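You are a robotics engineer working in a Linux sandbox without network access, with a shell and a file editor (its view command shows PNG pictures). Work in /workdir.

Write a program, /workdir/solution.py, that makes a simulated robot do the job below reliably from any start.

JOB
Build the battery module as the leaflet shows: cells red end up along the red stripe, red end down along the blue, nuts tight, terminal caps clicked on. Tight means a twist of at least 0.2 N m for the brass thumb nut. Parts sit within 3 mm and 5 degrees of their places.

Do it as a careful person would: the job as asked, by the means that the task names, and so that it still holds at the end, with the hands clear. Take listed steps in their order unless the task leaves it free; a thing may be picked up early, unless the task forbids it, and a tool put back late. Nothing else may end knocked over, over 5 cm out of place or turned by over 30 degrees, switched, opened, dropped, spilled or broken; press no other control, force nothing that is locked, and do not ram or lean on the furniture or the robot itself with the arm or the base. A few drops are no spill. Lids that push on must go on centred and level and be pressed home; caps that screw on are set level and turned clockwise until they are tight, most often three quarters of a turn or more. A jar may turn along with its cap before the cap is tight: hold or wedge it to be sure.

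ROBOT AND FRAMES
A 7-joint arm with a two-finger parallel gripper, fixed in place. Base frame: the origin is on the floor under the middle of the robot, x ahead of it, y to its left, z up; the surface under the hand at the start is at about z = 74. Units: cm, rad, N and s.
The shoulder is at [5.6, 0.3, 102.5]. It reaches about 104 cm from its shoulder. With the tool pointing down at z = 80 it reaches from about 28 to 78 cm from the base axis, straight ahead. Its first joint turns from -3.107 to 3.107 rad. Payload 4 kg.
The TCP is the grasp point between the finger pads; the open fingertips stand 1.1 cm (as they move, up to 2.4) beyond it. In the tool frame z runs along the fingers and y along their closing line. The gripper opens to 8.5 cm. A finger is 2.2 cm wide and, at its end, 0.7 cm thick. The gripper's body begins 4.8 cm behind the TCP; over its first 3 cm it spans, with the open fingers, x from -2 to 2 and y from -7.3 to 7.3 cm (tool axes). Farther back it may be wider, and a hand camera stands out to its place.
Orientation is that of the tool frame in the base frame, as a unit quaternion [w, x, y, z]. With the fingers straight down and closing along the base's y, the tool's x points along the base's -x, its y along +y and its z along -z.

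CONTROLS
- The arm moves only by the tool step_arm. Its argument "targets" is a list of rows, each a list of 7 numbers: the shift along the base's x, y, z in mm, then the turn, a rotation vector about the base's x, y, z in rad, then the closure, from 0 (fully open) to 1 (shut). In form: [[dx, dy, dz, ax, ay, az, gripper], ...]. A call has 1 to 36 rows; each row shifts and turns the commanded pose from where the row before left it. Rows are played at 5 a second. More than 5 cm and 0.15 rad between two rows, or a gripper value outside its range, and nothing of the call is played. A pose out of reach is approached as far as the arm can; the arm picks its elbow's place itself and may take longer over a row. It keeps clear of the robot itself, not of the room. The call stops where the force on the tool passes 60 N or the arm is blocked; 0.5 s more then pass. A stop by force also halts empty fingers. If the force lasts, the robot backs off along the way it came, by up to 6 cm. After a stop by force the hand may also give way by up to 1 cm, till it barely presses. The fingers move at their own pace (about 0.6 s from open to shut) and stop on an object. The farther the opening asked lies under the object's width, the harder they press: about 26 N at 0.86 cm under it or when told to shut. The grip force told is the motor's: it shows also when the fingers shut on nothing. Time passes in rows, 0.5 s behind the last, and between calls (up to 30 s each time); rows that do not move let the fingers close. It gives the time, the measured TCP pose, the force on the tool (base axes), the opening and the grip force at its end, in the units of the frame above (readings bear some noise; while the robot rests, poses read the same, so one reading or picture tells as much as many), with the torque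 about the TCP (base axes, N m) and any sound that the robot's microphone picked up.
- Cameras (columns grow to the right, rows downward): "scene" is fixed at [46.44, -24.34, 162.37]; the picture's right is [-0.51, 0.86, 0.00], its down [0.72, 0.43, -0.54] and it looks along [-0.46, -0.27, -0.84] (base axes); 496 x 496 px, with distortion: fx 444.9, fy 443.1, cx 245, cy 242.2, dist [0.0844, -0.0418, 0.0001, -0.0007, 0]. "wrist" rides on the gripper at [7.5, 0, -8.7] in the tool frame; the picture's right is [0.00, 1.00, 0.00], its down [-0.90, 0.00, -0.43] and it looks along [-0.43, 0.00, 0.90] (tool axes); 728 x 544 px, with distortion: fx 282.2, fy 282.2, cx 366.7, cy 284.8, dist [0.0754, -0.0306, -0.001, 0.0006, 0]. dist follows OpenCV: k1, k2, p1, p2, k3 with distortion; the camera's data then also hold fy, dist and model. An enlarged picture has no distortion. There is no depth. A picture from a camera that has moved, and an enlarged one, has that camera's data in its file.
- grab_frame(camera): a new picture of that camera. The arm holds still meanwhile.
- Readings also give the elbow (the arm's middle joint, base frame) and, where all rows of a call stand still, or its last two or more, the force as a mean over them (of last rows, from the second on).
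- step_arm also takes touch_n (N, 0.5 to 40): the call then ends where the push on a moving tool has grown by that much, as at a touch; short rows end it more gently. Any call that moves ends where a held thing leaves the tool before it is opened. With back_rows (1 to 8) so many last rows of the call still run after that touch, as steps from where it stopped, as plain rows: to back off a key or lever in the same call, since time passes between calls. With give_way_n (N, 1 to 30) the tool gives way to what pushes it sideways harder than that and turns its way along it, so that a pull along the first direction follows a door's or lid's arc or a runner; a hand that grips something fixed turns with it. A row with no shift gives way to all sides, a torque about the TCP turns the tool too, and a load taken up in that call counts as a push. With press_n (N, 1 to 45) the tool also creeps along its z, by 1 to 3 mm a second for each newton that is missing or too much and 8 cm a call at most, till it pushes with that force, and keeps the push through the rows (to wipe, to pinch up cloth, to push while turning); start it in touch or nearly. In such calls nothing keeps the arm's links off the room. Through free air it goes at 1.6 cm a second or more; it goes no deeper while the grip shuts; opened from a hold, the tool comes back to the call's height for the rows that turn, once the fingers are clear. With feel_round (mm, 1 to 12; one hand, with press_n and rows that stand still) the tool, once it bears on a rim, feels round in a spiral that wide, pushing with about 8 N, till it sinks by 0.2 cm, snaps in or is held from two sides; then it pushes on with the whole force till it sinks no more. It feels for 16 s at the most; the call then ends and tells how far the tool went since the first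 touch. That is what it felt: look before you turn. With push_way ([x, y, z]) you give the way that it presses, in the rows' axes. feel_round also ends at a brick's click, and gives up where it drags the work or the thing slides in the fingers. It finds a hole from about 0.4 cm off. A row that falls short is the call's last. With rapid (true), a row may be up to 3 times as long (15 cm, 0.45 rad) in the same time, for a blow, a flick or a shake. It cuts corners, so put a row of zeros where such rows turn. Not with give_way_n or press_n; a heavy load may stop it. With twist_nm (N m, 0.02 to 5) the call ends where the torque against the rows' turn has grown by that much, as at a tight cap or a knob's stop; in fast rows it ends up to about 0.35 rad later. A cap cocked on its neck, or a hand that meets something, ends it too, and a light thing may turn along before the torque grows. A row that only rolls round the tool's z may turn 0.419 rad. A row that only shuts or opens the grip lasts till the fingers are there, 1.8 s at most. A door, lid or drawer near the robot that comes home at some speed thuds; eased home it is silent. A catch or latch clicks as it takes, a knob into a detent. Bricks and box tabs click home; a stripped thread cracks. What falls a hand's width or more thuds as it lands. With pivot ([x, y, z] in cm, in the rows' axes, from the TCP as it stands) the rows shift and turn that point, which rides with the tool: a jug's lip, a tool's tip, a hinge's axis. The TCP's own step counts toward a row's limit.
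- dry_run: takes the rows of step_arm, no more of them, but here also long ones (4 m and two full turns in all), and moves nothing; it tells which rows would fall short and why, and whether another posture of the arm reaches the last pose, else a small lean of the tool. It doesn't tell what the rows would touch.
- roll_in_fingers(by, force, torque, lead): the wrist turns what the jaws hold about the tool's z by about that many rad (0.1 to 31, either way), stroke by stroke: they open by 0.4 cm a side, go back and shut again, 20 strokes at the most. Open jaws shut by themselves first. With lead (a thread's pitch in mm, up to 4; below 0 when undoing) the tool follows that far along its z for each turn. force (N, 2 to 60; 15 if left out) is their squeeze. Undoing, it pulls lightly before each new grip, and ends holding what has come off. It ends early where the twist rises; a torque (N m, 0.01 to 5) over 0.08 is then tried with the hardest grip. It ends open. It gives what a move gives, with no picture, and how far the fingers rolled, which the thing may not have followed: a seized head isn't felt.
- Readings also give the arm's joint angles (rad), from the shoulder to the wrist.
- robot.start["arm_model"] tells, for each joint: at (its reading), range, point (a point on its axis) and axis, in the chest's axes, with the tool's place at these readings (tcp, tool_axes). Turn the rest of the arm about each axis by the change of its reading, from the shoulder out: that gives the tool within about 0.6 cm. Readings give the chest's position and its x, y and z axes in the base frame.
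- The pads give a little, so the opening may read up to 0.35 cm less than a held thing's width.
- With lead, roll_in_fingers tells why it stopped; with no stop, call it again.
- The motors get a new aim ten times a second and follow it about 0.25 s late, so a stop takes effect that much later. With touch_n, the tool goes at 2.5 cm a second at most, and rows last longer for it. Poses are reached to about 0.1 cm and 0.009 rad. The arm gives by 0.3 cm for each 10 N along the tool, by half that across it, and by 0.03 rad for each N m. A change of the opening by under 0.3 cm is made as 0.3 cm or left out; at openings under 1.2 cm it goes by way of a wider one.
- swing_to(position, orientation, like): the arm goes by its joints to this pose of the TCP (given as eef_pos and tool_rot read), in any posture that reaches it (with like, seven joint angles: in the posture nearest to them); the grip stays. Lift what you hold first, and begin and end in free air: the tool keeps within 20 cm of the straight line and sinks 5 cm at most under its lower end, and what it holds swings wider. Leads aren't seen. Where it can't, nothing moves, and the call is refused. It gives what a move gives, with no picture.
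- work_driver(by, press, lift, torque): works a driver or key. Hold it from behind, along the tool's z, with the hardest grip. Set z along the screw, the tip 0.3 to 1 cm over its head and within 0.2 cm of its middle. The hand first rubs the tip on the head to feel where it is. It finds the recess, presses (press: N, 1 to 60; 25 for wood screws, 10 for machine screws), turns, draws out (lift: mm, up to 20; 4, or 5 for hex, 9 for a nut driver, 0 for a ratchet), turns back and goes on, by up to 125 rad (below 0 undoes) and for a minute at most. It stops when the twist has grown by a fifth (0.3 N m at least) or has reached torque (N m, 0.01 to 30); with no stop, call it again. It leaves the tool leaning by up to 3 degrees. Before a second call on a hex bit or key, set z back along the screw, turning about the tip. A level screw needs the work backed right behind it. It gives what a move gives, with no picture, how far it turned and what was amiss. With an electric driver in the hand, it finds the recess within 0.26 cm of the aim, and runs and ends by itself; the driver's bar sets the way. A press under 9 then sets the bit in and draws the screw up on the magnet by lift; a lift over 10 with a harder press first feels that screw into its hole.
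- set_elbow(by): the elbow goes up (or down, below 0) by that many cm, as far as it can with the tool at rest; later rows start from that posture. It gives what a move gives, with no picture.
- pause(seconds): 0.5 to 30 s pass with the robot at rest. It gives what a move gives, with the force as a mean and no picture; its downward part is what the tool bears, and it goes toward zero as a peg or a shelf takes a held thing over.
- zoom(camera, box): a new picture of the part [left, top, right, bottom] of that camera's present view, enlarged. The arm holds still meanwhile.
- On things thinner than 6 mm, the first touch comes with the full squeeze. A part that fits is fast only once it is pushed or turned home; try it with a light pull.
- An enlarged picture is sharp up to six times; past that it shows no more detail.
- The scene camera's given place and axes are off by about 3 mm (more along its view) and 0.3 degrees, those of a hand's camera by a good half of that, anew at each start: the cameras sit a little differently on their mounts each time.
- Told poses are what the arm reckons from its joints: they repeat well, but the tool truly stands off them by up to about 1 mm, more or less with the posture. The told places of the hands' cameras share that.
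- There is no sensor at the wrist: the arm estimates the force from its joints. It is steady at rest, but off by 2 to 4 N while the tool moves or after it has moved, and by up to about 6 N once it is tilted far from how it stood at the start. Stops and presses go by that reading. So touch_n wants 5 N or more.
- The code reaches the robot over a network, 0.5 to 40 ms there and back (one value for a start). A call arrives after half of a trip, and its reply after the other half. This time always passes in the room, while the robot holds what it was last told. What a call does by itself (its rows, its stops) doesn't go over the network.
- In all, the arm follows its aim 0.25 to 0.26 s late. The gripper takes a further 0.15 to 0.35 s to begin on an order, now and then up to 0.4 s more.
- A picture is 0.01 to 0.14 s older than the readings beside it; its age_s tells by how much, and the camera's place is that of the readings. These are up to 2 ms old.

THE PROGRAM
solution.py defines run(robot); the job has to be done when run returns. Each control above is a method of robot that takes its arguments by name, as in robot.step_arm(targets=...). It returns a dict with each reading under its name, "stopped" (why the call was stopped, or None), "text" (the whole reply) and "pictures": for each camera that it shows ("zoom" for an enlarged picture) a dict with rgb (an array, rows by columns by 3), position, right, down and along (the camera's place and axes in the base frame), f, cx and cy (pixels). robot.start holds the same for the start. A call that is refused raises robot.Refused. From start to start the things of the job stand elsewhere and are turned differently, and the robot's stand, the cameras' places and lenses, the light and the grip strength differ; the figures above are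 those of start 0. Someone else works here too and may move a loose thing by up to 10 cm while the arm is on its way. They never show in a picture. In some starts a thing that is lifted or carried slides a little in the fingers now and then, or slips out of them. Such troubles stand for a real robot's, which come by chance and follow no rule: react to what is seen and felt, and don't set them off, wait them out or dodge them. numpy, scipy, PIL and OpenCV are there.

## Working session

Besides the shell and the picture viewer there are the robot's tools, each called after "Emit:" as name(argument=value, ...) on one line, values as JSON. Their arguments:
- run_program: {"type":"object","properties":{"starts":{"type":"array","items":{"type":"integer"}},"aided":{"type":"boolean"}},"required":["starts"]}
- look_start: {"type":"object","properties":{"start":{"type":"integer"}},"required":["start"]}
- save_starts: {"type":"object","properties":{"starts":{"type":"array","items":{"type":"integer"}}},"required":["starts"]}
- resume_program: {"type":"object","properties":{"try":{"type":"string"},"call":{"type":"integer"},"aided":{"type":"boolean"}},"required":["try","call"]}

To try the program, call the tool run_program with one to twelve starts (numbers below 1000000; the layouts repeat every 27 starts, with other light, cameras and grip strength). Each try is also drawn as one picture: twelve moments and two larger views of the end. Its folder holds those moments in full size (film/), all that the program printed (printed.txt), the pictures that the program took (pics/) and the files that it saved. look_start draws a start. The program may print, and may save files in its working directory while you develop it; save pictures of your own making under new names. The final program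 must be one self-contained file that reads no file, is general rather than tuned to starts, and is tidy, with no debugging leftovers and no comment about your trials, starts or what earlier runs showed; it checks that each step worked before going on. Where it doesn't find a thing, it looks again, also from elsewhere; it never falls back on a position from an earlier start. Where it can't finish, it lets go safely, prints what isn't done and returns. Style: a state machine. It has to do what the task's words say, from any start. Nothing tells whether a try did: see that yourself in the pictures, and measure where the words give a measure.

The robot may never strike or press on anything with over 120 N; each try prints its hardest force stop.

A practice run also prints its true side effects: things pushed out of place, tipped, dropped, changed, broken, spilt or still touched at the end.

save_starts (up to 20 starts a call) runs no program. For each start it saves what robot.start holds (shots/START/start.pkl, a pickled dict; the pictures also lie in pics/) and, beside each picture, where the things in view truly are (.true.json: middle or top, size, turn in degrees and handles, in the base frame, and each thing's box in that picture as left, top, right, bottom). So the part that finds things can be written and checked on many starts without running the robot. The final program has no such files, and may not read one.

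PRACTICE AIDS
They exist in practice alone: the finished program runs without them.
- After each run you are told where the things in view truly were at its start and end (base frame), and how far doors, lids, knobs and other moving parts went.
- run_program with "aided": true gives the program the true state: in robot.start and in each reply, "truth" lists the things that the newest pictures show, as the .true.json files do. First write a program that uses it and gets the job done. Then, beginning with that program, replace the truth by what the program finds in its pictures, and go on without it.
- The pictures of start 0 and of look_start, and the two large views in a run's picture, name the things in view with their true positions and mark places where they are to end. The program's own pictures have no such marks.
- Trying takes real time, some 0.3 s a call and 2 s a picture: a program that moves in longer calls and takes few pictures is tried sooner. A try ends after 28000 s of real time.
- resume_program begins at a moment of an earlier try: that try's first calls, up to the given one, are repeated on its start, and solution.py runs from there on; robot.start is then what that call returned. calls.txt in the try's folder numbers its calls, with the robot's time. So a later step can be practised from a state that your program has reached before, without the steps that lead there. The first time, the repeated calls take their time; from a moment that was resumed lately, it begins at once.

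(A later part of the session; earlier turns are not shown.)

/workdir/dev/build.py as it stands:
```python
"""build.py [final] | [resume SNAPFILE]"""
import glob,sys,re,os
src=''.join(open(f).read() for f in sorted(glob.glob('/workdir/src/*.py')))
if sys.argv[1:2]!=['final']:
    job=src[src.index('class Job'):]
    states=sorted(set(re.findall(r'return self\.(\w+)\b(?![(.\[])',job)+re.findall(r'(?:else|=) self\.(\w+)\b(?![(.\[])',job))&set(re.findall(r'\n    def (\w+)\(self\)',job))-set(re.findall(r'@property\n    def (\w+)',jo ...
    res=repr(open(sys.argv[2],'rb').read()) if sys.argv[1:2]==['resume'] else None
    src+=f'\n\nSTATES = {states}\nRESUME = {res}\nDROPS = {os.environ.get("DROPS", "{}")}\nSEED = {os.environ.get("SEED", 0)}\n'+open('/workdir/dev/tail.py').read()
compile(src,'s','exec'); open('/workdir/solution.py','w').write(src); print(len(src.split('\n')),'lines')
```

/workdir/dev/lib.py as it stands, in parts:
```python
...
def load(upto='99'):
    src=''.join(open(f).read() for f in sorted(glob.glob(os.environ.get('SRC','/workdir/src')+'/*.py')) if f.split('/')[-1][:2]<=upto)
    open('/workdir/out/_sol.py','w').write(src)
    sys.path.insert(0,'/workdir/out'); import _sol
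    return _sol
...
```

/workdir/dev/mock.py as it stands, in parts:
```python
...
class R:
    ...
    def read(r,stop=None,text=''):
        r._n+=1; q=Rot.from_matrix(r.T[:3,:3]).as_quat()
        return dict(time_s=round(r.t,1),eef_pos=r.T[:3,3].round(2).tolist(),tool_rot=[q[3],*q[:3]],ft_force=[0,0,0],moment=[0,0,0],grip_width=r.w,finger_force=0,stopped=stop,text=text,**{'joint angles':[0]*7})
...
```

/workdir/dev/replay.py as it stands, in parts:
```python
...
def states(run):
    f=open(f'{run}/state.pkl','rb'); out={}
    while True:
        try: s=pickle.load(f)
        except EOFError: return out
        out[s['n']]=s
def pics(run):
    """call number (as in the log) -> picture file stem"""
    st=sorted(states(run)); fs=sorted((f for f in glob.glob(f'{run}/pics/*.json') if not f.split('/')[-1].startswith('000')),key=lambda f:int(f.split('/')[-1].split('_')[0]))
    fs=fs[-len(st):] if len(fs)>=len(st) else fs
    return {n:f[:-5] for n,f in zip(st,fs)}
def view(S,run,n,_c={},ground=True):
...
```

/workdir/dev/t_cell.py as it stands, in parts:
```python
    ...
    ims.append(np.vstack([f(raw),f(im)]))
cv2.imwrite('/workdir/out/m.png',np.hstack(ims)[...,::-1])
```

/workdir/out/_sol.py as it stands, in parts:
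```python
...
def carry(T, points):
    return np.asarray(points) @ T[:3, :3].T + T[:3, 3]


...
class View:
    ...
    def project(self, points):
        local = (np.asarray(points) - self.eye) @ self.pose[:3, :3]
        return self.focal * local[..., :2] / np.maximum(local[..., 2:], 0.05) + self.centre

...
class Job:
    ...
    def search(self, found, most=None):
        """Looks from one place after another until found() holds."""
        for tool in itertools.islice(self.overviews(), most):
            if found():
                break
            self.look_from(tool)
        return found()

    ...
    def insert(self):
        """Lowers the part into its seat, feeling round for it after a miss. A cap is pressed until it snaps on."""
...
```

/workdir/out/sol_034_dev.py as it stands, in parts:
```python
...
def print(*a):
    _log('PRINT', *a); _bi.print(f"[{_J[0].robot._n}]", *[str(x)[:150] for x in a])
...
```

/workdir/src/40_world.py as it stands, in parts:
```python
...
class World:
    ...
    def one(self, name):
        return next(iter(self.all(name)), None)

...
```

```bash
cd /workdir && grep -H "pinpoint" runs/034*/log.txt runs/033*/log.txt | grep -v " cell \[\| cooler \[" | sed -E 's#runs/([^/]*)/log.txt:\[[0-9]+ [0-9]+s\] +pinpoint ([0-9]+) [0-9.]+s ([a-z ]+) \[(.*)#\1:\2:\3|\4#' > out/pins.txt; wc -l out/pins.txt; cut -d'|' -f1 out/pins.txt | tr ' ' '_' > out/pins_args.txt; timeout 560 python dev/t_pins.py $(cat out/pins_args.txt) > out/pins_new.txt 2>&1; paste -d'\n' <(cut -c1-130 out/pins.txt) <(cut -c1-130 out/pins_new.txt) | sed -E 's/ +/ /g' | head -120
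```

```text
48 out/pins.txt
034_start419:243:frame|'[64.77 -5.09 83.44] askew True z[0.09 0.14 0.99] x[ 0.15 0.98 -0.15] merit 2.12 sup 0.80']
multiprocessing.pool.RemoteTraceback: 
034_start419:261:frame|'[40.12 15.95 76.69] askew True z[ 0.12 -0.24 -0.96] x[-0.38 0.89 -0.26] merit 2.36 sup 0.93']
"""
034_start419:273:frame|'[40.04 15.99 74.46] askew False z[-0. 0. 1.] x[-0.39 0.92 -0. ] merit 2.38 sup 0.95']
Traceback (most recent call last):
034_start419:305:bar|'[ 64.09 -15.82 75.16] askew True z[ 0.11 -0.97 -0.2 ] x[-0.99 -0.11 0. ] merit 1.90 sup 0.64']
034_start419:320:bar|'[ 64.14 -15.9 74.8 ] askew True z[ 0.1 -0.98 -0.15] x[-0.99 -0.1 -0. ] merit 2.07 sup 0.75']
 result = (True, func(*args, **kwds))
034_start419:341:bar|'[ 42.8 -28.5 74.95] askew True z[-0.75 -0.55 -0.37] x[-0.6 0.8 0.02] merit 1.84 sup 0.80']
 ~~~~^^^^^^^^^^^^^^^
034_start419:352:bar|'[ 42.61 -28.61 74.89] askew True z[-0.77 -0.57 -0.28] x[-0.6 0.8 0.03] merit 2.20 sup 0.88']
034_start419:363:bar|'[ 42.49 -28.72 74.77] askew True z[-0.79 -0.59 -0.15] x[-0.59 0.8 -0.01] merit 2.13 sup 0.83']
 return list(map(*args))
034_start419:375:bar|'[ 41.14 -29.89 74.85] askew True z[-0.74 -0.6 -0.3 ] x[-0.63 0.77 0.03] merit 2.18 sup 0.86']
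 File "/workdir/dev/t_pins.py", line 7, in one
034_start419:387:bar|'[ 41.83 -29.9 74.15] askew False z[-0. -0. 1.] x[-0.65 0.76 -0. ] merit 2.33 sup 0.91']
 r,n,name=a.split(':'); name=name.replace('_',' '); run='/workdir/runs/'+(r if '_' in r else '019_start'+r)
034_start420:245:frame|'[ 21.29 -73.03 75.65] askew False z[-0.08 -0.09 0.99] x[0.85 0.52 0.12] merit 2.38 sup 0.96']
 ^^^^^^^^
034_start420:279:bar|'[ 40.71 -48.84 74.72] askew True z[0.72 0.7 0.01] x[ 0.7 -0.72 0. ] merit 2.12 sup 0.79']
ValueError: not enough values to unpack (expected 3, got 2)
034_start420:291:bar|'[ 40.43 -48.95 74.15] askew False z[0. 0. 1.] x[ 0.72 -0.7 -0. ] merit 2.24 sup 0.82']
"""
034_start422:390:red cap|'[ 54.85 -16.11 74.68] askew False z[ 0. -0. 1.] x[ 1. -0. -0.] merit 2.36 sup 0.94']

034_start423:278:bar|'[ 35.96 -21.69 74.15] askew False z[0. 0. 1.] x[-0.42 0.91 -0. ] merit 2.38 sup 0.95']
The above exception was the direct cause of the following exception:
034_start423:426:red cap|'[58.16 2.47 74.68] askew False z[ 0. -0. 1.] x[ 1. -0. -0.] merit 2.23 sup 0.82']

034_start424:372:clamp|'[65.91 -6.16 82.7 ] askew True z[-0.01 0. 1. ] x[-1. 0.04 -0.01] merit 2.23 sup 0.91']
Traceback (most recent call last):
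034_start424:391:clamp|'[ 40.96 -10.1 74.44] askew False z[ 0. -0. 1.] x[ 1. -0.01 -0. ] merit 2.42 sup 0.99']
 File "/workdir/dev/t_pins.py", line 15, in <module>
034_start425:286:clamp|'[72.05 -9.93 75.25] askew True z[ 0.3 -0.05 0.95] x[-0.12 -0.99 -0.01] merit 2.07 sup 0.95']
 o=Pool(2).map(one,sys.argv[1:],1); ims=[x[1] for x in o]
034_start425:298:clamp|'[ 72.57 -11.08 75.09] askew False z[ 0.26 -0.05 0.97] x[0.15 0.99 0.01] merit 2.21 sup 0.82']
034_start425:310:clamp|'[ 72.14 -14.22 75.08] askew True z[ 0.26 -0.07 0.96] x[ 0.26 0.97 -0. ] merit 2.12 sup 0.99']
 return self._map_async(func, iterable, mapstar, chunksize).get()
034_start425:322:clamp|'[ 72.04 -16.45 74.44] askew False z[ 0. -0.01 1. ] x[0.41 0.91 0. ] merit 2.33 sup 0.91']
 ~~~~~~~~~~~~~~~~~~~~~~~~~~~~~~~~~~~~~~~~~~~~~~~~~~~~~~~^^
034_start425:355:nut|'[50.66 -7.09 74.91] askew False z[-0. 0. 1.] x[ 1. -0. 0.] merit 2.31 sup 0.89']
034_start425:394:nut|'[45.55 3.39 75.29] askew True z[ 1. -0.07 -0.03] x[ 0.06 0.97 -0.22] merit 1.94 sup 0.78']
 raise self._value
034_start425:413:nut|'[51.07 4.98 74.91] askew False z[-0. 0. 1.] x[ 1. -0. 0.] merit 2.30 sup 0.95']
ValueError: not enough values to unpack (expected 3, got 2)
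034_start425:476:red cap|'[57.38 -4.63 74.68] askew False z[ 0. -0. 1.] x[ 1. -0. -0.] merit 2.39 sup 0.96']

034_start426:315:clamp|'[-19.09 -70.78 75.61] askew False z[ 0. -0.01 1. ] x[-1. 0. 0.] merit 2.41 sup 0.99']

034_start427:399:black cap|'[44.66 -5.97 74.68] askew True z[-0.03 1. 0.02] x[0.83 0.01 0.56] merit 2.13 sup 0.81']

034_start427:415:black cap|'[52.03 -6.17 74.7 ] askew True z[-0.14 0.99 0. ] x[-0.99 -0.14 -0.1 ] merit 2.11 sup 0.79']

034_start427:430:black cap|'[51.03 -0.64 74.82] askew True z[-0. -0.05 -1. ] x[ 0.82 -0.58 0.03] merit 2.21 sup 0.90']

034_start427:449:black cap|'[52.28 -0.68 74.68] askew True z[-0.29 -0.96 0.02] x[ 0.06 -0.04 -1. ] merit 2.14 sup 0.83']

034_start427:468:black cap|'[55.01 3.01 74.68] askew False z[0. 0. 1.] x[ 1. -0. -0.] merit 2.34 sup 0.91']

034_start428:356:clamp|'[ 49.29 -46.27 75.32] askew False z[-0.2 -0.3 0.94] x[-0.83 0.55 0. ] merit 2.37 sup 0.98']

034_start428:368:clamp|'[ 48.36 -47.09 75.07] askew False z[-0.14 -0.21 0.97] x[-0.83 0.55 0. ] merit 2.36 sup 0.98']

034_start428:380:clamp|'[ 47.27 -47.47 74.43] askew False z[-0.01 -0. 1. ] x[-0.84 0.55 -0. ] merit 2.30 sup 0.92']

034_start428:407:clamp|'[ 44.07 -46.65 74.38] askew True z[-0.01 -0. 1. ] x[-0.84 0.55 -0. ] merit 2.30 sup 0.97']

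034_start428:426:clamp|'[ 28.99 -43.93 74.42] askew False z[-0. 0. 1.] x[-0.95 0.3 -0. ] merit 2.41 sup 0.98']

034_start428:537:red cap|'[ 54.49 -42.48 83.83] askew True z[0. 0.05 1. ] x[-0.68 0.74 -0.03] merit 2.28 sup 0.95']

034_start428:556:red cap|'[ 36.08 -28.02 74.68] askew False z[ 0. -0. 1.] x[ 1. -0. -0.] merit 2.34 sup 0.91']

runs/034_start430/log.txt:[47 79s] pinpoint 47 3.9s cell MIRAGE

033_start318:328:bar|'[ 14.17 -46.76 74.15] askew False z[0. 0. 1.] x[-0.27 0.96 0. ] merit 2.38 sup 0.96']

033_start373:302:clamp|'[43.34 -4.43 75.14] askew False z[0.19 0. 0.98] x[-0.14 0.99 0.03] merit 2.37 sup 0.98']

033_start373:325:clamp|'[43.3 -4.41 75.11] askew False z[ 0.18 -0. 0.98] x[-0.14 0.99 0.03] merit 2.32 sup 0.93']

033_start373:330:clamp|'[43.29 -4.55 75.09] askew False z[0.19 0. 0.98] x[-0.13 0.99 0.02] merit 2.29 sup 0.91']

033_start373:336:clamp|'[43.3 -4.27 75.17] askew False z[ 0.14 -0. 0.99] x[-0.14 0.99 0.03] merit 2.13 sup 0.76']

033_start373:342:clamp|'[43.31 -4.42 75.11] askew False z[ 0.17 -0. 0.98] x[-0.14 0.99 0.03] merit 2.39 sup 1.00']

033_start373:347:clamp|'[43.31 -4.44 75.05] askew True z[0.19 0. 0.98] x[ 0.14 -0.99 -0.02] merit 2.10 sup 0.98']

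033_start373:367:clamp|'[ 41.05 -37.83 74.34] askew False z[ 0. -0. 1.] x[0.3 0.95 0. ] merit 2.36 sup 0.94']
```

```bash
cd /workdir && grep -v MIRAGE out/pins.txt > out/pins2.txt; cut -d'|' -f1 out/pins2.txt | tr ' ' '_' > out/pins_args.txt; timeout 570 python dev/t_pins.py $(cat out/pins_args.txt) > out/pins_new.txt 2>&1; python - <<'E'
import re,numpy as np
a=open('/workdir/out/pins2.txt').read().splitlines(); b=open('/workdir/out/pins_new.txt').read().splitlines()
print(len(a),len(b))
for x,y in zip(a,b):
    z=lambda s:np.array(re.search(r'z\[([^\]]*)\]',s).group(1).split(),float) if 'z[' in s else np.zeros(3)
    if z(x)@z(y)<0.95: print(x[:140]); print('   ',y[:140])
E
```

```text
47 47
034_start419:261:frame|'[40.12 15.95 76.69] askew True z[ 0.12 -0.24 -0.96] x[-0.38  0.89 -0.26] merit 2.36 sup 0.93']
    034_start419:261:frame 14s [40.1 16.  74.5] z[-0.  0.  1.] x[-0.39  0.92 -0.  ] askew False m 2.36 sup 0.93
```

```bash
cd /workdir && sed -n 1,229p src/50_arm.py
```

```text
# ---------------------------------------------------------------- the arm

UPPER_ARM, FOREARM, HAND_LENGTH = 42.07, 31.44, 30.95
STRETCH = 72.0              # farthest distance of the wrist from the shoulder that is used
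SAFE_HEIGHT = 11.5          # above all the parts


class Setback(Exception):
    """A step has not gone as planned."""


def pointing_down(yaw, tilt=0.0, roll=0.0):
    """Tool axes with the camera's side toward yaw; tilt lifts that side, roll lifts one finger."""
    return (at(yaw=yaw) @ about_x(np.pi) @ about_y(tilt) @ about_x(roll))[:3, :3]


def polar(reach, bearing, z):
    return np.array([SHOULDER[0] + reach * np.cos(bearing), SHOULDER[1] + reach * np.sin(bearing), z])


def wrist_of(T):
    return T[:3, 3] - HAND_LENGTH * T[:3, 2]


def strain(T, stretch=STRETCH):
    """How awkward a tool pose is for the arm with its elbow up; infinite where it can't be taken."""
    span = wrist_of(T) - SHOULDER
    length = np.linalg.norm(span)
    if not 24 < length <= stretch or np.hypot(span[0], span[1]) < 20:
        return np.inf
    left = unit(np.cross(UP, span))
    droop = np.arccos((length ** 2 + FOREARM ** 2 - UPPER_ARM ** 2) / (2 * length * FOREARM))
    forearm = turn(left * droop) @ span / length
    hinge = unit(np.cross(forearm, T[:3, 2]))
    bend = angle_between(forearm, T[:3, 2])
    twist = angle_between(-hinge, T[:3, 1])
    margins = np.array([bend - 0.2, 1.99 - bend, hinge @ left + 0.3, 2.75 - twist])
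    if margins.min() < 0:
        return np.inf
    return 0.05 * twist ** 2 + 0.15 * max(0.0, length - 70) ** 2 + 20 * (np.maximum(0.2 - margins, 0) ** 2).sum()


def within_reach(T):
    """The pose, drawn toward the robot as far as needed."""
    span = wrist_of(T) - SHOULDER
    flat = np.hypot(span[0], span[1])
    excess = max(0.0, flat - np.sqrt(max((STRETCH - 0.02) ** 2 - span[2] ** 2, 400)))
    return shifted(T, -excess * span * (1, 1, 0) / flat)


def arm_coordinates(T):
    """Reach, bearing, height, lean (2) and yaw; the last three are relative to the bearing."""
    bearing = bearing_of(T[:3, 3])
    axes = turn(-bearing * UP) @ T[:3, :3]
    lean = shortest_turn(-UP, axes[:, 2])
    return np.array([reach_of(T[:3, 3]), bearing, T[2, 3], lean[0], lean[1], yaw_of(turn(-lean) @ axes)])


def arm_pose(coordinates):
    reach, bearing, z, lean_x, lean_y, yaw = coordinates
    return pose(polar(reach, bearing, z), turn(bearing * UP) @ turn([lean_x, lean_y, 0]) @ pointing_down(yaw))


def sweep(start, end, pace=4.0):
    """Poses from start (left out) to end on an arc round the robot, easing in and out."""
    a, b = arm_coordinates(start), arm_coordinates(end)
    change = b - a
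    length = np.linalg.norm(change[:3] * (1, max(a[0], b[0]), 1))
    angle = abs(change[1] + change[5]) + np.hypot(change[3], change[4]) + abs(change[1]) * np.hypot(a[3], a[4])
    count = int(np.ceil(1.3 * max(length / pace, angle / 0.135, 0.1)))
    share = np.arange(1, count + 1) / count
    share -= 0.3 * np.sin(2 * np.pi * share) / (2 * np.pi)
    return [within_reach(arm_pose(a + s * change)) for s in share[:-1]] + [end]


def line(start, end, pace=3.0):
    """Poses from start (left out) to end on a straight line."""
    count = int(np.ceil(max(distance(start[:3, 3], end[:3, 3]) / pace, lean_between(start, end) / 0.13, 0.1)))
    return [blend(start, end, share) for share in np.arange(1, count + 1) / count]


class Arm:
    """The readings scatter a little, so moves are reckoned from the aim: the pose that the arm was sent to."""

    def __init__(self, robot):
        self.robot = robot
        self.reading = robot.start
        self.aim = self.pose
        self.closure = float(np.clip(1 - self.opening / FULL_OPENING, 0, 1))
        self.wound = False          # whether the wrist and the elbow may have left their usual posture

    @property
    def pose(self):
        w, x, y, z = self.reading['tool_rot']
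        return pose(self.reading['eef_pos'], Rotation.from_quat([x, y, z, w]).as_matrix())

    @property
    def opening(self):
        return float(self.reading['grip_width'])

    @property
    def text(self):
        return self.reading['text'].lower()

    @property
    def snapped(self):
        return re.search(r'heard:.*(snap|click)', self.text) is not None

    def solids(self):
        return hand_in_sight(self.opening).moved(self.pose)

    def note(self, reading):
        """Takes in the reply to a move whose end the robot chose."""
        self.reading = reading
        self.aim = self.pose

    def ask_opening(self, opening):
        """Sets the opening for the moves that follow."""
        self.closure = float(np.clip(1 - opening / FULL_OPENING, 0, 1))

    def play(self, poses, **options):
        """Moves through the poses. Returns why the arm stopped early, or None."""
        stations = [self.aim]
        for goal in poses:
            stations += line(stations[-1], goal, 4.8)
        for first in range(0, len(stations) - 1, 36):
            batch = stations[first:first + 37]
            rows = [np.r_[10 * (b[:3, 3] - a[:3, 3]), turn_vector(b[:3, :3] @ a[:3, :3].T), self.closure].tolist()
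                    for a, b in zip(batch, batch[1:])]
            self.reading, self.aim = self.robot.step_arm(targets=rows, **options), batch[-1]
            if self.reading['stopped'] or options.keys() - {'touch_n'}:
                self.aim = self.pose
            if self.reading['stopped']:
                return self.reading['stopped']
        return None

    def follow(self, poses, tolerance=0.2):
        """Moves through free air, and takes out what the arm then stands off the last pose."""
        goal = poses[-1]
        for _ in range(4):
            stop = self.play(poses)
            if stop:
                raise Setback(stop)
            self.aim = blend(self.aim, self.pose, 0.5 if distance(goal[:3, 3], self.pose[:3, 3]) < 0.25 else 1.0)
            miss, lean = distance(self.aim[:3, 3], goal[:3, 3]), lean_between(self.aim, goal)
            if miss < tolerance and lean < 0.003 + 0.03 * tolerance:
                return
            poses = [goal]
        if miss > 1.5 or lean > 0.15:
            self.wound = True
            raise Setback('the arm does not get there')

    def go(self, goal, tolerance=0.2, pace=3.0):
        """Moves through free air in a straight line."""
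        self.follow(line(self.aim, goal, pace), tolerance)

    def feel(self, goal, force, pace=0.5, **options):
        """Moves in a line until the goal or a touch. Tells whether it touched."""
        stop = self.play(line(self.aim, goal, pace), touch_n=force, **options)
        if stop and 'force' not in stop:
            raise Setback(stop)
        return bool(stop)

    def feel_round(self, force):
        """Feels in a spiral for the hole under the held part, and presses it in."""
        self.play([self.aim], press_n=force, feel_round=3, push_way=[0, 0, -1])

    def grip(self, opening):
        self.ask_opening(opening)
        self.play([self.aim] * 2)

    def roll(self, angle, force, **options):
        """Turns a nut down its thread, stroke by stroke. Returns how far the fingers rolled."""
        self.note(self.robot.roll_in_fingers(by=float(angle), force=force, lead=1.0, **options))
        self.ask_opening(self.opening)
        self.wound = True
        return float(re.search(r'fingers rolled: (\S+)', self.text).group(1))

    def twist_reached(self, asked):
        """The twist at which the last roll has stopped; 0 if it has not."""
        short_of_it = re.search(r'at about ([\d.]+) n m', self.text)
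        return asked if 'torque asked' in self.text else float(short_of_it.group(1)) if short_of_it else 0.0

    def unwind(self):
        """Turns the wrist toward the middle of its range and lifts the elbow. The TCP stays where it is."""
        twist = self.reading['joint angles'][6]
        self.play([self.aim @ at(yaw=share * (twist - np.clip(twist, -1.2, 1.2))) for share in (0.5, 1.0)])
        self.note(self.robot.set_elbow(by=30))
        self.wound = False

    def swing(self, bearing):
        """Goes by the joints to a pose high over the table, in the usual posture with the elbow up."""
        self.wound = False
        x, y, z, w = map(float, Rotation.from_matrix(pointing_down(bearing, 0.45)).as_quat())
        self.note(self.robot.swing_to(position=polar(44, bearing, TABLE + 34).tolist(), orientation=[w, x, y, z],
                                      like=[float(bearing), 0.1, 0, 1.4, 0, 1.9, 0]))


class Eye:
    """The camera on the wrist."""

    def __init__(self, robot, arm):
        self.robot, self.arm = robot, arm
        self.lens = robot.start['pictures']['wrist']
        view = View(self.lens)
        self.mount = inverse(arm.pose) @ view.told
        self.correction, self.balance = np.eye(4), view.colours['balance']

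    def wide(self):
        picture = self.robot.grab_frame(camera='wrist')['pictures']['wrist']
        view = View(picture, self.correction, self.arm.solids(), self.balance)
        self.balance = view.colours['balance']
        return view

    def close_up(self, points):
        """An enlarged picture of the points' surroundings."""
        lens, size = self.lens, np.array(self.lens['rgb'].shape[1::-1], float)
        local = carry(inverse(self.arm.pose @ self.mount @ self.correction), points)
        flat = local[:, :2] / np.maximum(local[:, 2:], 1.0)
        stretch = 1 + lens['dist'][0] * np.minimum((flat ** 2).sum(1, keepdims=True), 1.0)
        pixels = np.clip(lens['f'] * flat * stretch + (lens['cx'], lens['cy']), 0, size)
        low, high = pixels.min(0), pixels.max(0)
        half = size / 2 * np.clip(((high - low) / size).max() + 0.03, 0.36, 0.9)
        middle = np.clip((low + high) / 2, half, size - half)
        box = [int(round(value)) for value in (*(middle - half), *(middle + half))]
        picture = self.robot.zoom(camera='wrist', box=box)['pictures']['zoom']
        return View(picture, self.correction, self.arm.solids(), self.balance)
```

```bash
cd /workdir && grep -i "roll" runs/033_start318/log.txt | cut -c1-420; ls runs/033_start318 | grep -v "^v\|^snap"; grep -i roll runs/033_start318/calls.txt | cut -c1-250
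```

```text
[386 672s]   roll_in_fingers {'by': 27.0, 'force': 15, 'lead': 1.0} p [1.2, -69.11, 86.06] F [0.3, 3.3, 0.1] w 3.89 j37 0.5 -2.7   {'fingers rolled': 15.533, 'strokes': 6} 
[387 734s]   roll_in_fingers {'by': 11.467, 'force': 15, 'lead': 1.0} p [1.18, -69.1, 85.97] F [0.6, 2.0, -0.8] w 3.89 j37 0.4 -1.6   {'fingers rolled': 11.467, 'strokes': 5} 
[409 822s]   roll_in_fingers {'by': 27.0, 'force': 15, 'lead': 1.0} p [0.22, -53.91, 86.12] F [0.6, 3.6, -0.6] w 3.8 j37 1.1 -2.9   {'fingers rolled': 13.614, 'strokes': 5} 
[410 881s]   roll_in_fingers {'by': 13.386, 'force': 15, 'lead': 1.0} p [0.19, -53.96, 85.95] F [0.3, 2.2, -2.5] w 3.8 j37 1.1 -2.9   {'fingers rolled': 12.566, 'strokes': 5} 
[424 958s]   roll_in_fingers {'by': 15.0, 'force': 30, 'lead': 1.0, 'torque': 0.32} p [0.17, -53.95, 85.82] F [-0.8, 2.6, -1.2] w 3.83 j37 1.1 -2.9   {'fingers rolled': 13.614, 'strokes': 5} 
[425 1019s]   roll_in_fingers {'by': 15.0, 'force': 30, 'lead': 1.0, 'torque': 0.32} p [0.18, -53.95, 85.8] F [0.0, 2.1, -0.3] w 3.8 j37 0.4 -0.5 the twist at the wrist rose to the torque asked for  {'fingers rolled': 0.192, 'strokes': 2} 
[426 1040s]   roll_in_fingers {'by': 3.0, 'force': 30, 'lead': 1.0, 'torque': 0.32} p [0.19, -53.93, 85.8] F [0.2, 2.9, -1.8] w 3.8 j37 0.4 -0.5 the twist at the wrist rose to the torque asked for  {'fingers rolled': 0.017, 'strokes': 2} 
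[439 1068s]   roll_in_fingers {'by': 15.0, 'force': 30, 'lead': 1.0, 'torque': 0.32} p [1.27, -69.03, 85.73] F [-0.6, 1.9, 0.2] w 3.76 j37 0.1 0.1 the twist at the wrist rose to the torque asked for  {'fingers rolled': 6.353, 'strokes': 5} 
[440 1111s]   roll_in_fingers {'by': 3.0, 'force': 30, 'lead': 1.0, 'torque': 0.32} p [1.25, -69.12, 85.68] F [-0.2, 3.1, -2.7] w 3.73 j37 0.3 -0.8   {'fingers rolled': 3.002, 'strokes': 3} 
[441 1132s]   roll_in_fingers {'by': 3.0, 'force': 30, 'lead': 1.0, 'torque': 0.32} p [1.23, -69.13, 85.61] F [1.0, 2.3, -1.3] w 3.83 j37 0.3 -0.9 the twist at the wrist rose to the torque asked for  {'fingers rolled': 0.035, 'strokes': 2} 
calls.txt
film
film.png
log.txt
pics
printed.txt
solution.py
state.pkl
385 734.0 s roll_in_fingers
386 791.9 s roll_in_fingers
408 880.9 s roll_in_fingers
409 940.0 s roll_in_fingers
423 1018.6 s roll_in_fingers
424 1040.4 s roll_in_fingers
425 1052.2 s roll_in_fingers
438 1111.3 s roll_in_fingers
439 1131.5 s roll_in_fingers
440 1143.5 s roll_in_fingers
```

```bash
cd /workdir && python - <<'E'
import re,glob
for f in sorted(glob.glob('runs/03[34]*/log.txt')):
    out=[];cur=[]
    for l in open(f):
        if 'STATE tighten' in l and cur: out.append(cur);cur=[]
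        if 'roll_in_fingers' in l and "'torque'" in l:
            tq=re.search(r"'torque': ([\d.]+)",l).group(1); r=float(re.search(r"rolled': ([-\d.]+)",l).group(1)); 
            z=re.search(r"p \[[^\]]*, ([\d.]+)\]",l).group(1)
            s='!' if 'torque asked' in l else ('@'+re.search(r'at about ([\d.]+)',l).group(1) if 'at about' in l else '')
            cur.append(f'{r:.1f}{s}'+('' if tq=='0.32' else f'({tq})'))
    out.append(cur)
    print(f.split('/')[1],' | '.join(' '.join(c) for c in out))
E
```

```text
033_start318 13.6 0.2! 0.0! | 6.4! 3.0 0.0!
033_start319 13.8! 3.0 0.8! | 7.4! 1.6!
033_start322 13.0! 0.0! | 7.9! 0.0!
033_start329 13.5! 3.0 0.8! | 7.7! 1.0!
033_start330 13.9! 1.0! | 7.9! 0.3!
033_start360 13.2! 0.0! | 6.9! 1.1!
033_start373 13.5! 0.0! | 7.0! 2.6!
033_start386 13.4! 0.0! | 6.2@0.30 3.0 1.1!
033_start391 13.3! 0.6! | 8.1! 0.3!
033_start394 13.7! 0.0! | 6.3@0.25 1.2!
033_start397 13.1! 0.0! | 7.1@0.28 2.8!
033_start402 12.8! 0.0! | 6.4! 3.0 0.0!
034_start419 12.9! 0.3! | 7.3! 3.0 0.2!
034_start420 12.6! 0.0! | 7.5! 2.8!
034_start421 13.5! 0.0! | 6.6! 1.5!
034_start422 13.3! 0.0! | 7.6! 0.7!
034_start423 12.9! 0.0! | 7.4! 0.0!
034_start424 12.8! 0.4! | 9.2! 0.0!
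034_start425 13.3! 0.0! | 6.1@0.29 2.4!
034_start426 13.4! 0.0! | 5.9! 3.0 0.0!
034_start427 13.9! 0.0! | 5.5@0.27 2.8!
034_start428 13.1! 0.0! | 3.8@0.24 2.9! 0.0!
034_start429 13.8! 0.0! | 6.1@0.28 2.8!
034_start430 13.0! 0.0! | 6.6! 3.0 0.3!
```

```bash
cd /workdir && grep -c -i "crack" runs/03[34]*/log.txt | grep -v ":0"; cat > dev/t_polar.py <<'E'
"""t_polar.py run... : rectified top view of the module after the 8th cell (dev logs)"""
import sys; sys.path.insert(0,'/workdir/dev')
from lib import *; import replay as R, re
S=load(); ims=[]
for run in sys.argv[1:]:
    st=R.states(run); ps=R.pics(run)
    ns=[n for n,s in st.items() if sum(a=='cell' for a,T in s['mounted'])==8 and not any(a=='frame' for a,T in s['mounted'])]
    v,w,s=R.view(S,run,min(ns),ground=False); T=w.one('base').pose
    c=v.project(S.carry(T,np.array([0,0,5.]))); h=170; x,y=int(np.clip(c[0],h,v.width-h)),int(np.clip(c[1],h,v.height-h))
    im=cv2.resize(v.rgb.astype(np.uint8)[y-h:y+h,x-h:x+h],(300,300),interpolation=cv2.INTER_AREA); cv2.putText(im,run.split('/')[-1],(3,13),0,.45,(255,255,0),1,cv2.LINE_AA); ims.append(im)
while len(ims)%6: ims.append(ims[0]*0)
cv2.imwrite('/workdir/out/m.png',np.vstack([np.hstack(ims[i:i+6]) for i in range(0,len(ims),6)])[...,::-1])
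E
python dev/t_polar.py runs/03[34]*
```

```text
(no output)
```

View /workdir/out/m.png

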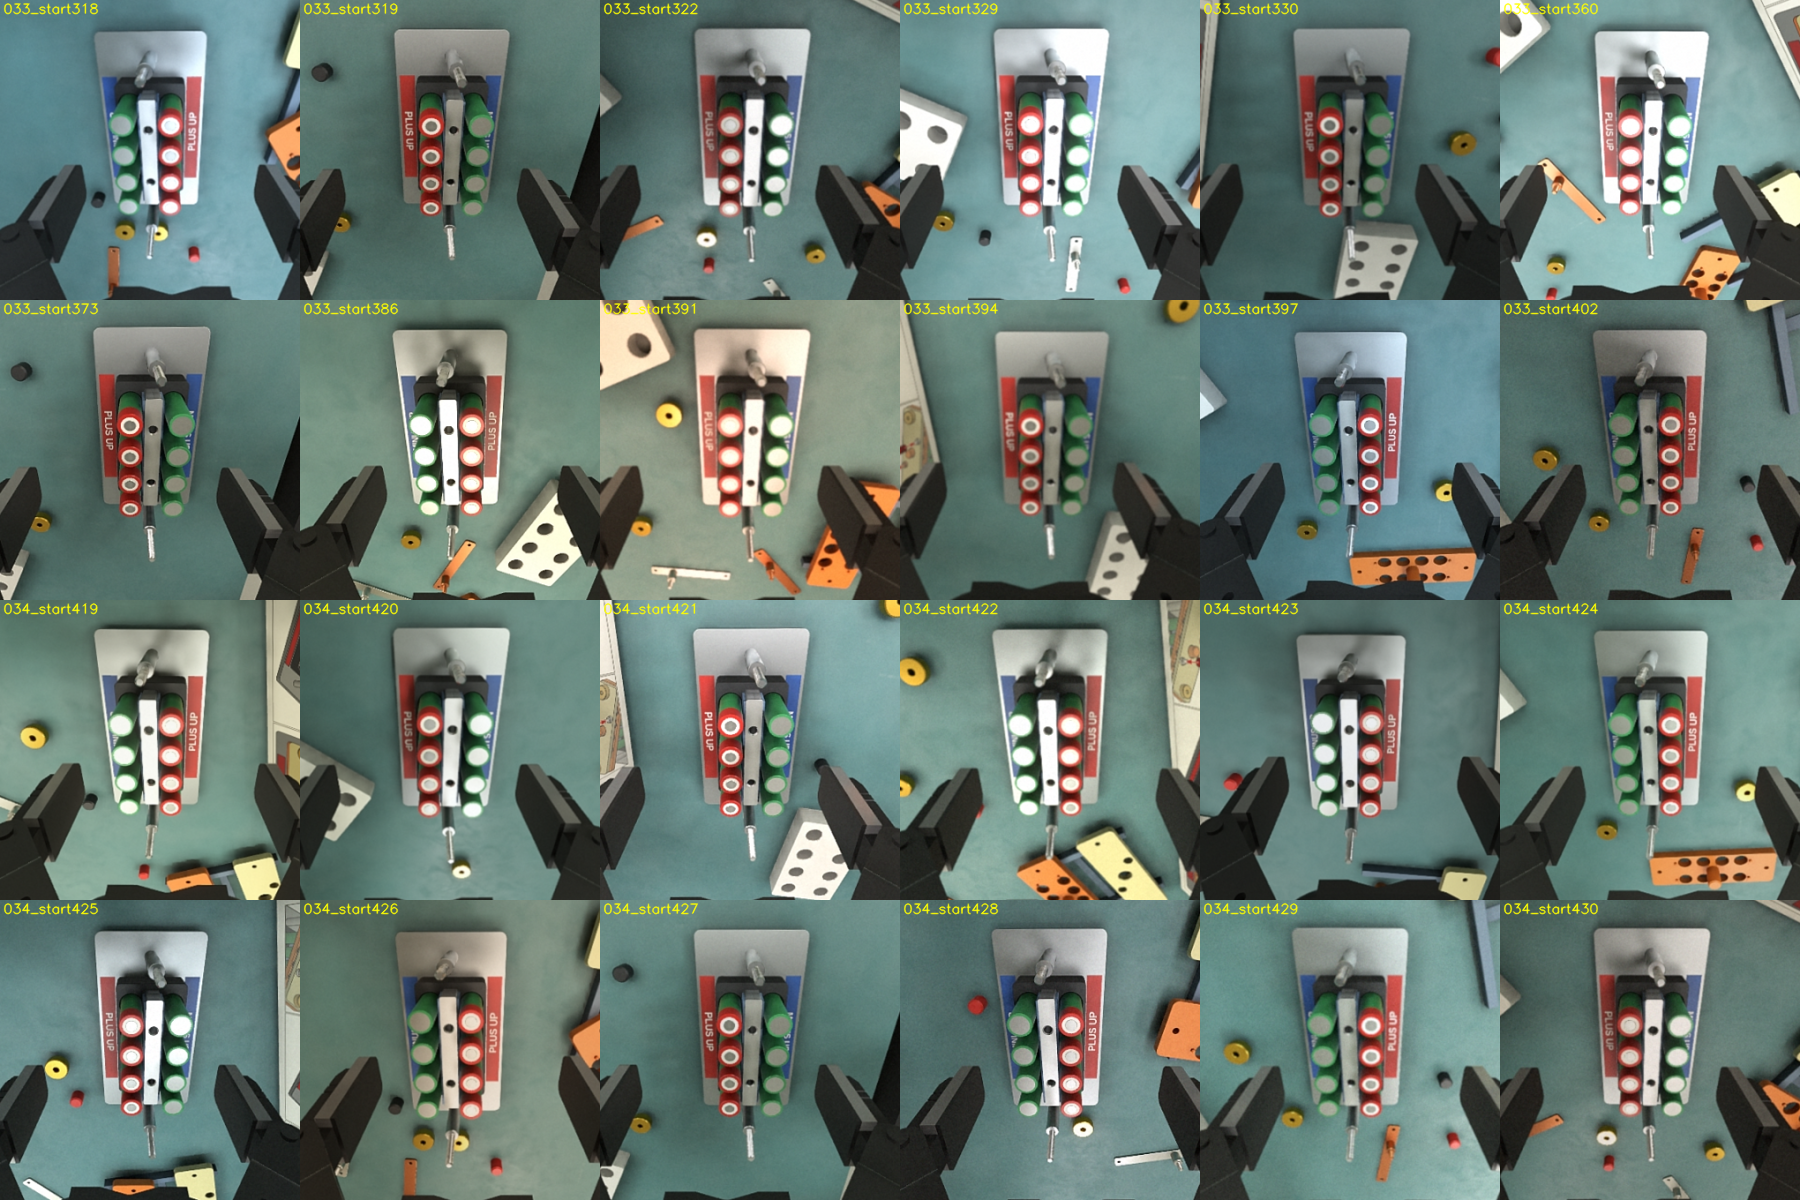

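```bash
cd /workdir && python dev/mock.py 3 2>&1 | tail -5; python dev/build.py final && cp -r src out/src_035 && python -m pyflakes solution.py 2>&1 | head; wc solution.py; head -40 solution.py; grep -n "open(\|pickle\|truth\|log(" solution.py | head
```

```text
[385] The module is built.
3 calls 385 sim 449 cpu 42
2883 lines
python3.13: No module named pyflakes
  2882  16546 139298 solution.py
"""Builds the battery module of the leaflet with one arm and its cameras.

Lengths are in cm, angles in rad, forces in N. A pose is a 4x4 matrix.

Parts are found by their colours and measured by fitting their edges. Each one is
taken with a grip that suits both its present and its final place, measured again
in the fingers, lowered by touch and checked in a picture.
"""
import functools
import itertools
import re
from dataclasses import dataclass, field, replace

import cv2
import numpy as np
from scipy.optimize import least_squares
from scipy.spatial import ConvexHull
from scipy.spatial.transform import Rotation

UP = np.array([0.0, 0.0, 1.0])
TABLE = 74.0


# ---------------------------------------------------------------- poses and solids

def turn(vector):
    return Rotation.from_rotvec(vector).as_matrix()


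def turn_vector(matrix):
    return Rotation.from_matrix(matrix).as_rotvec()


def pose(place=(0, 0, 0), axes=None):
    result = np.eye(4)
    result[:3, 3] = place
    if axes is not None:
        result[:3, :3] = axes
    return result

625:    warm, cold = np.log(red / green), np.log(blue / green)
635:    light = np.log(green / level)
784:            logs = logs + weight * np.log(0.03 + (matched + 0.15 * hidden + 0.05) / (count + 0.3 * hidden + 0.1))
```

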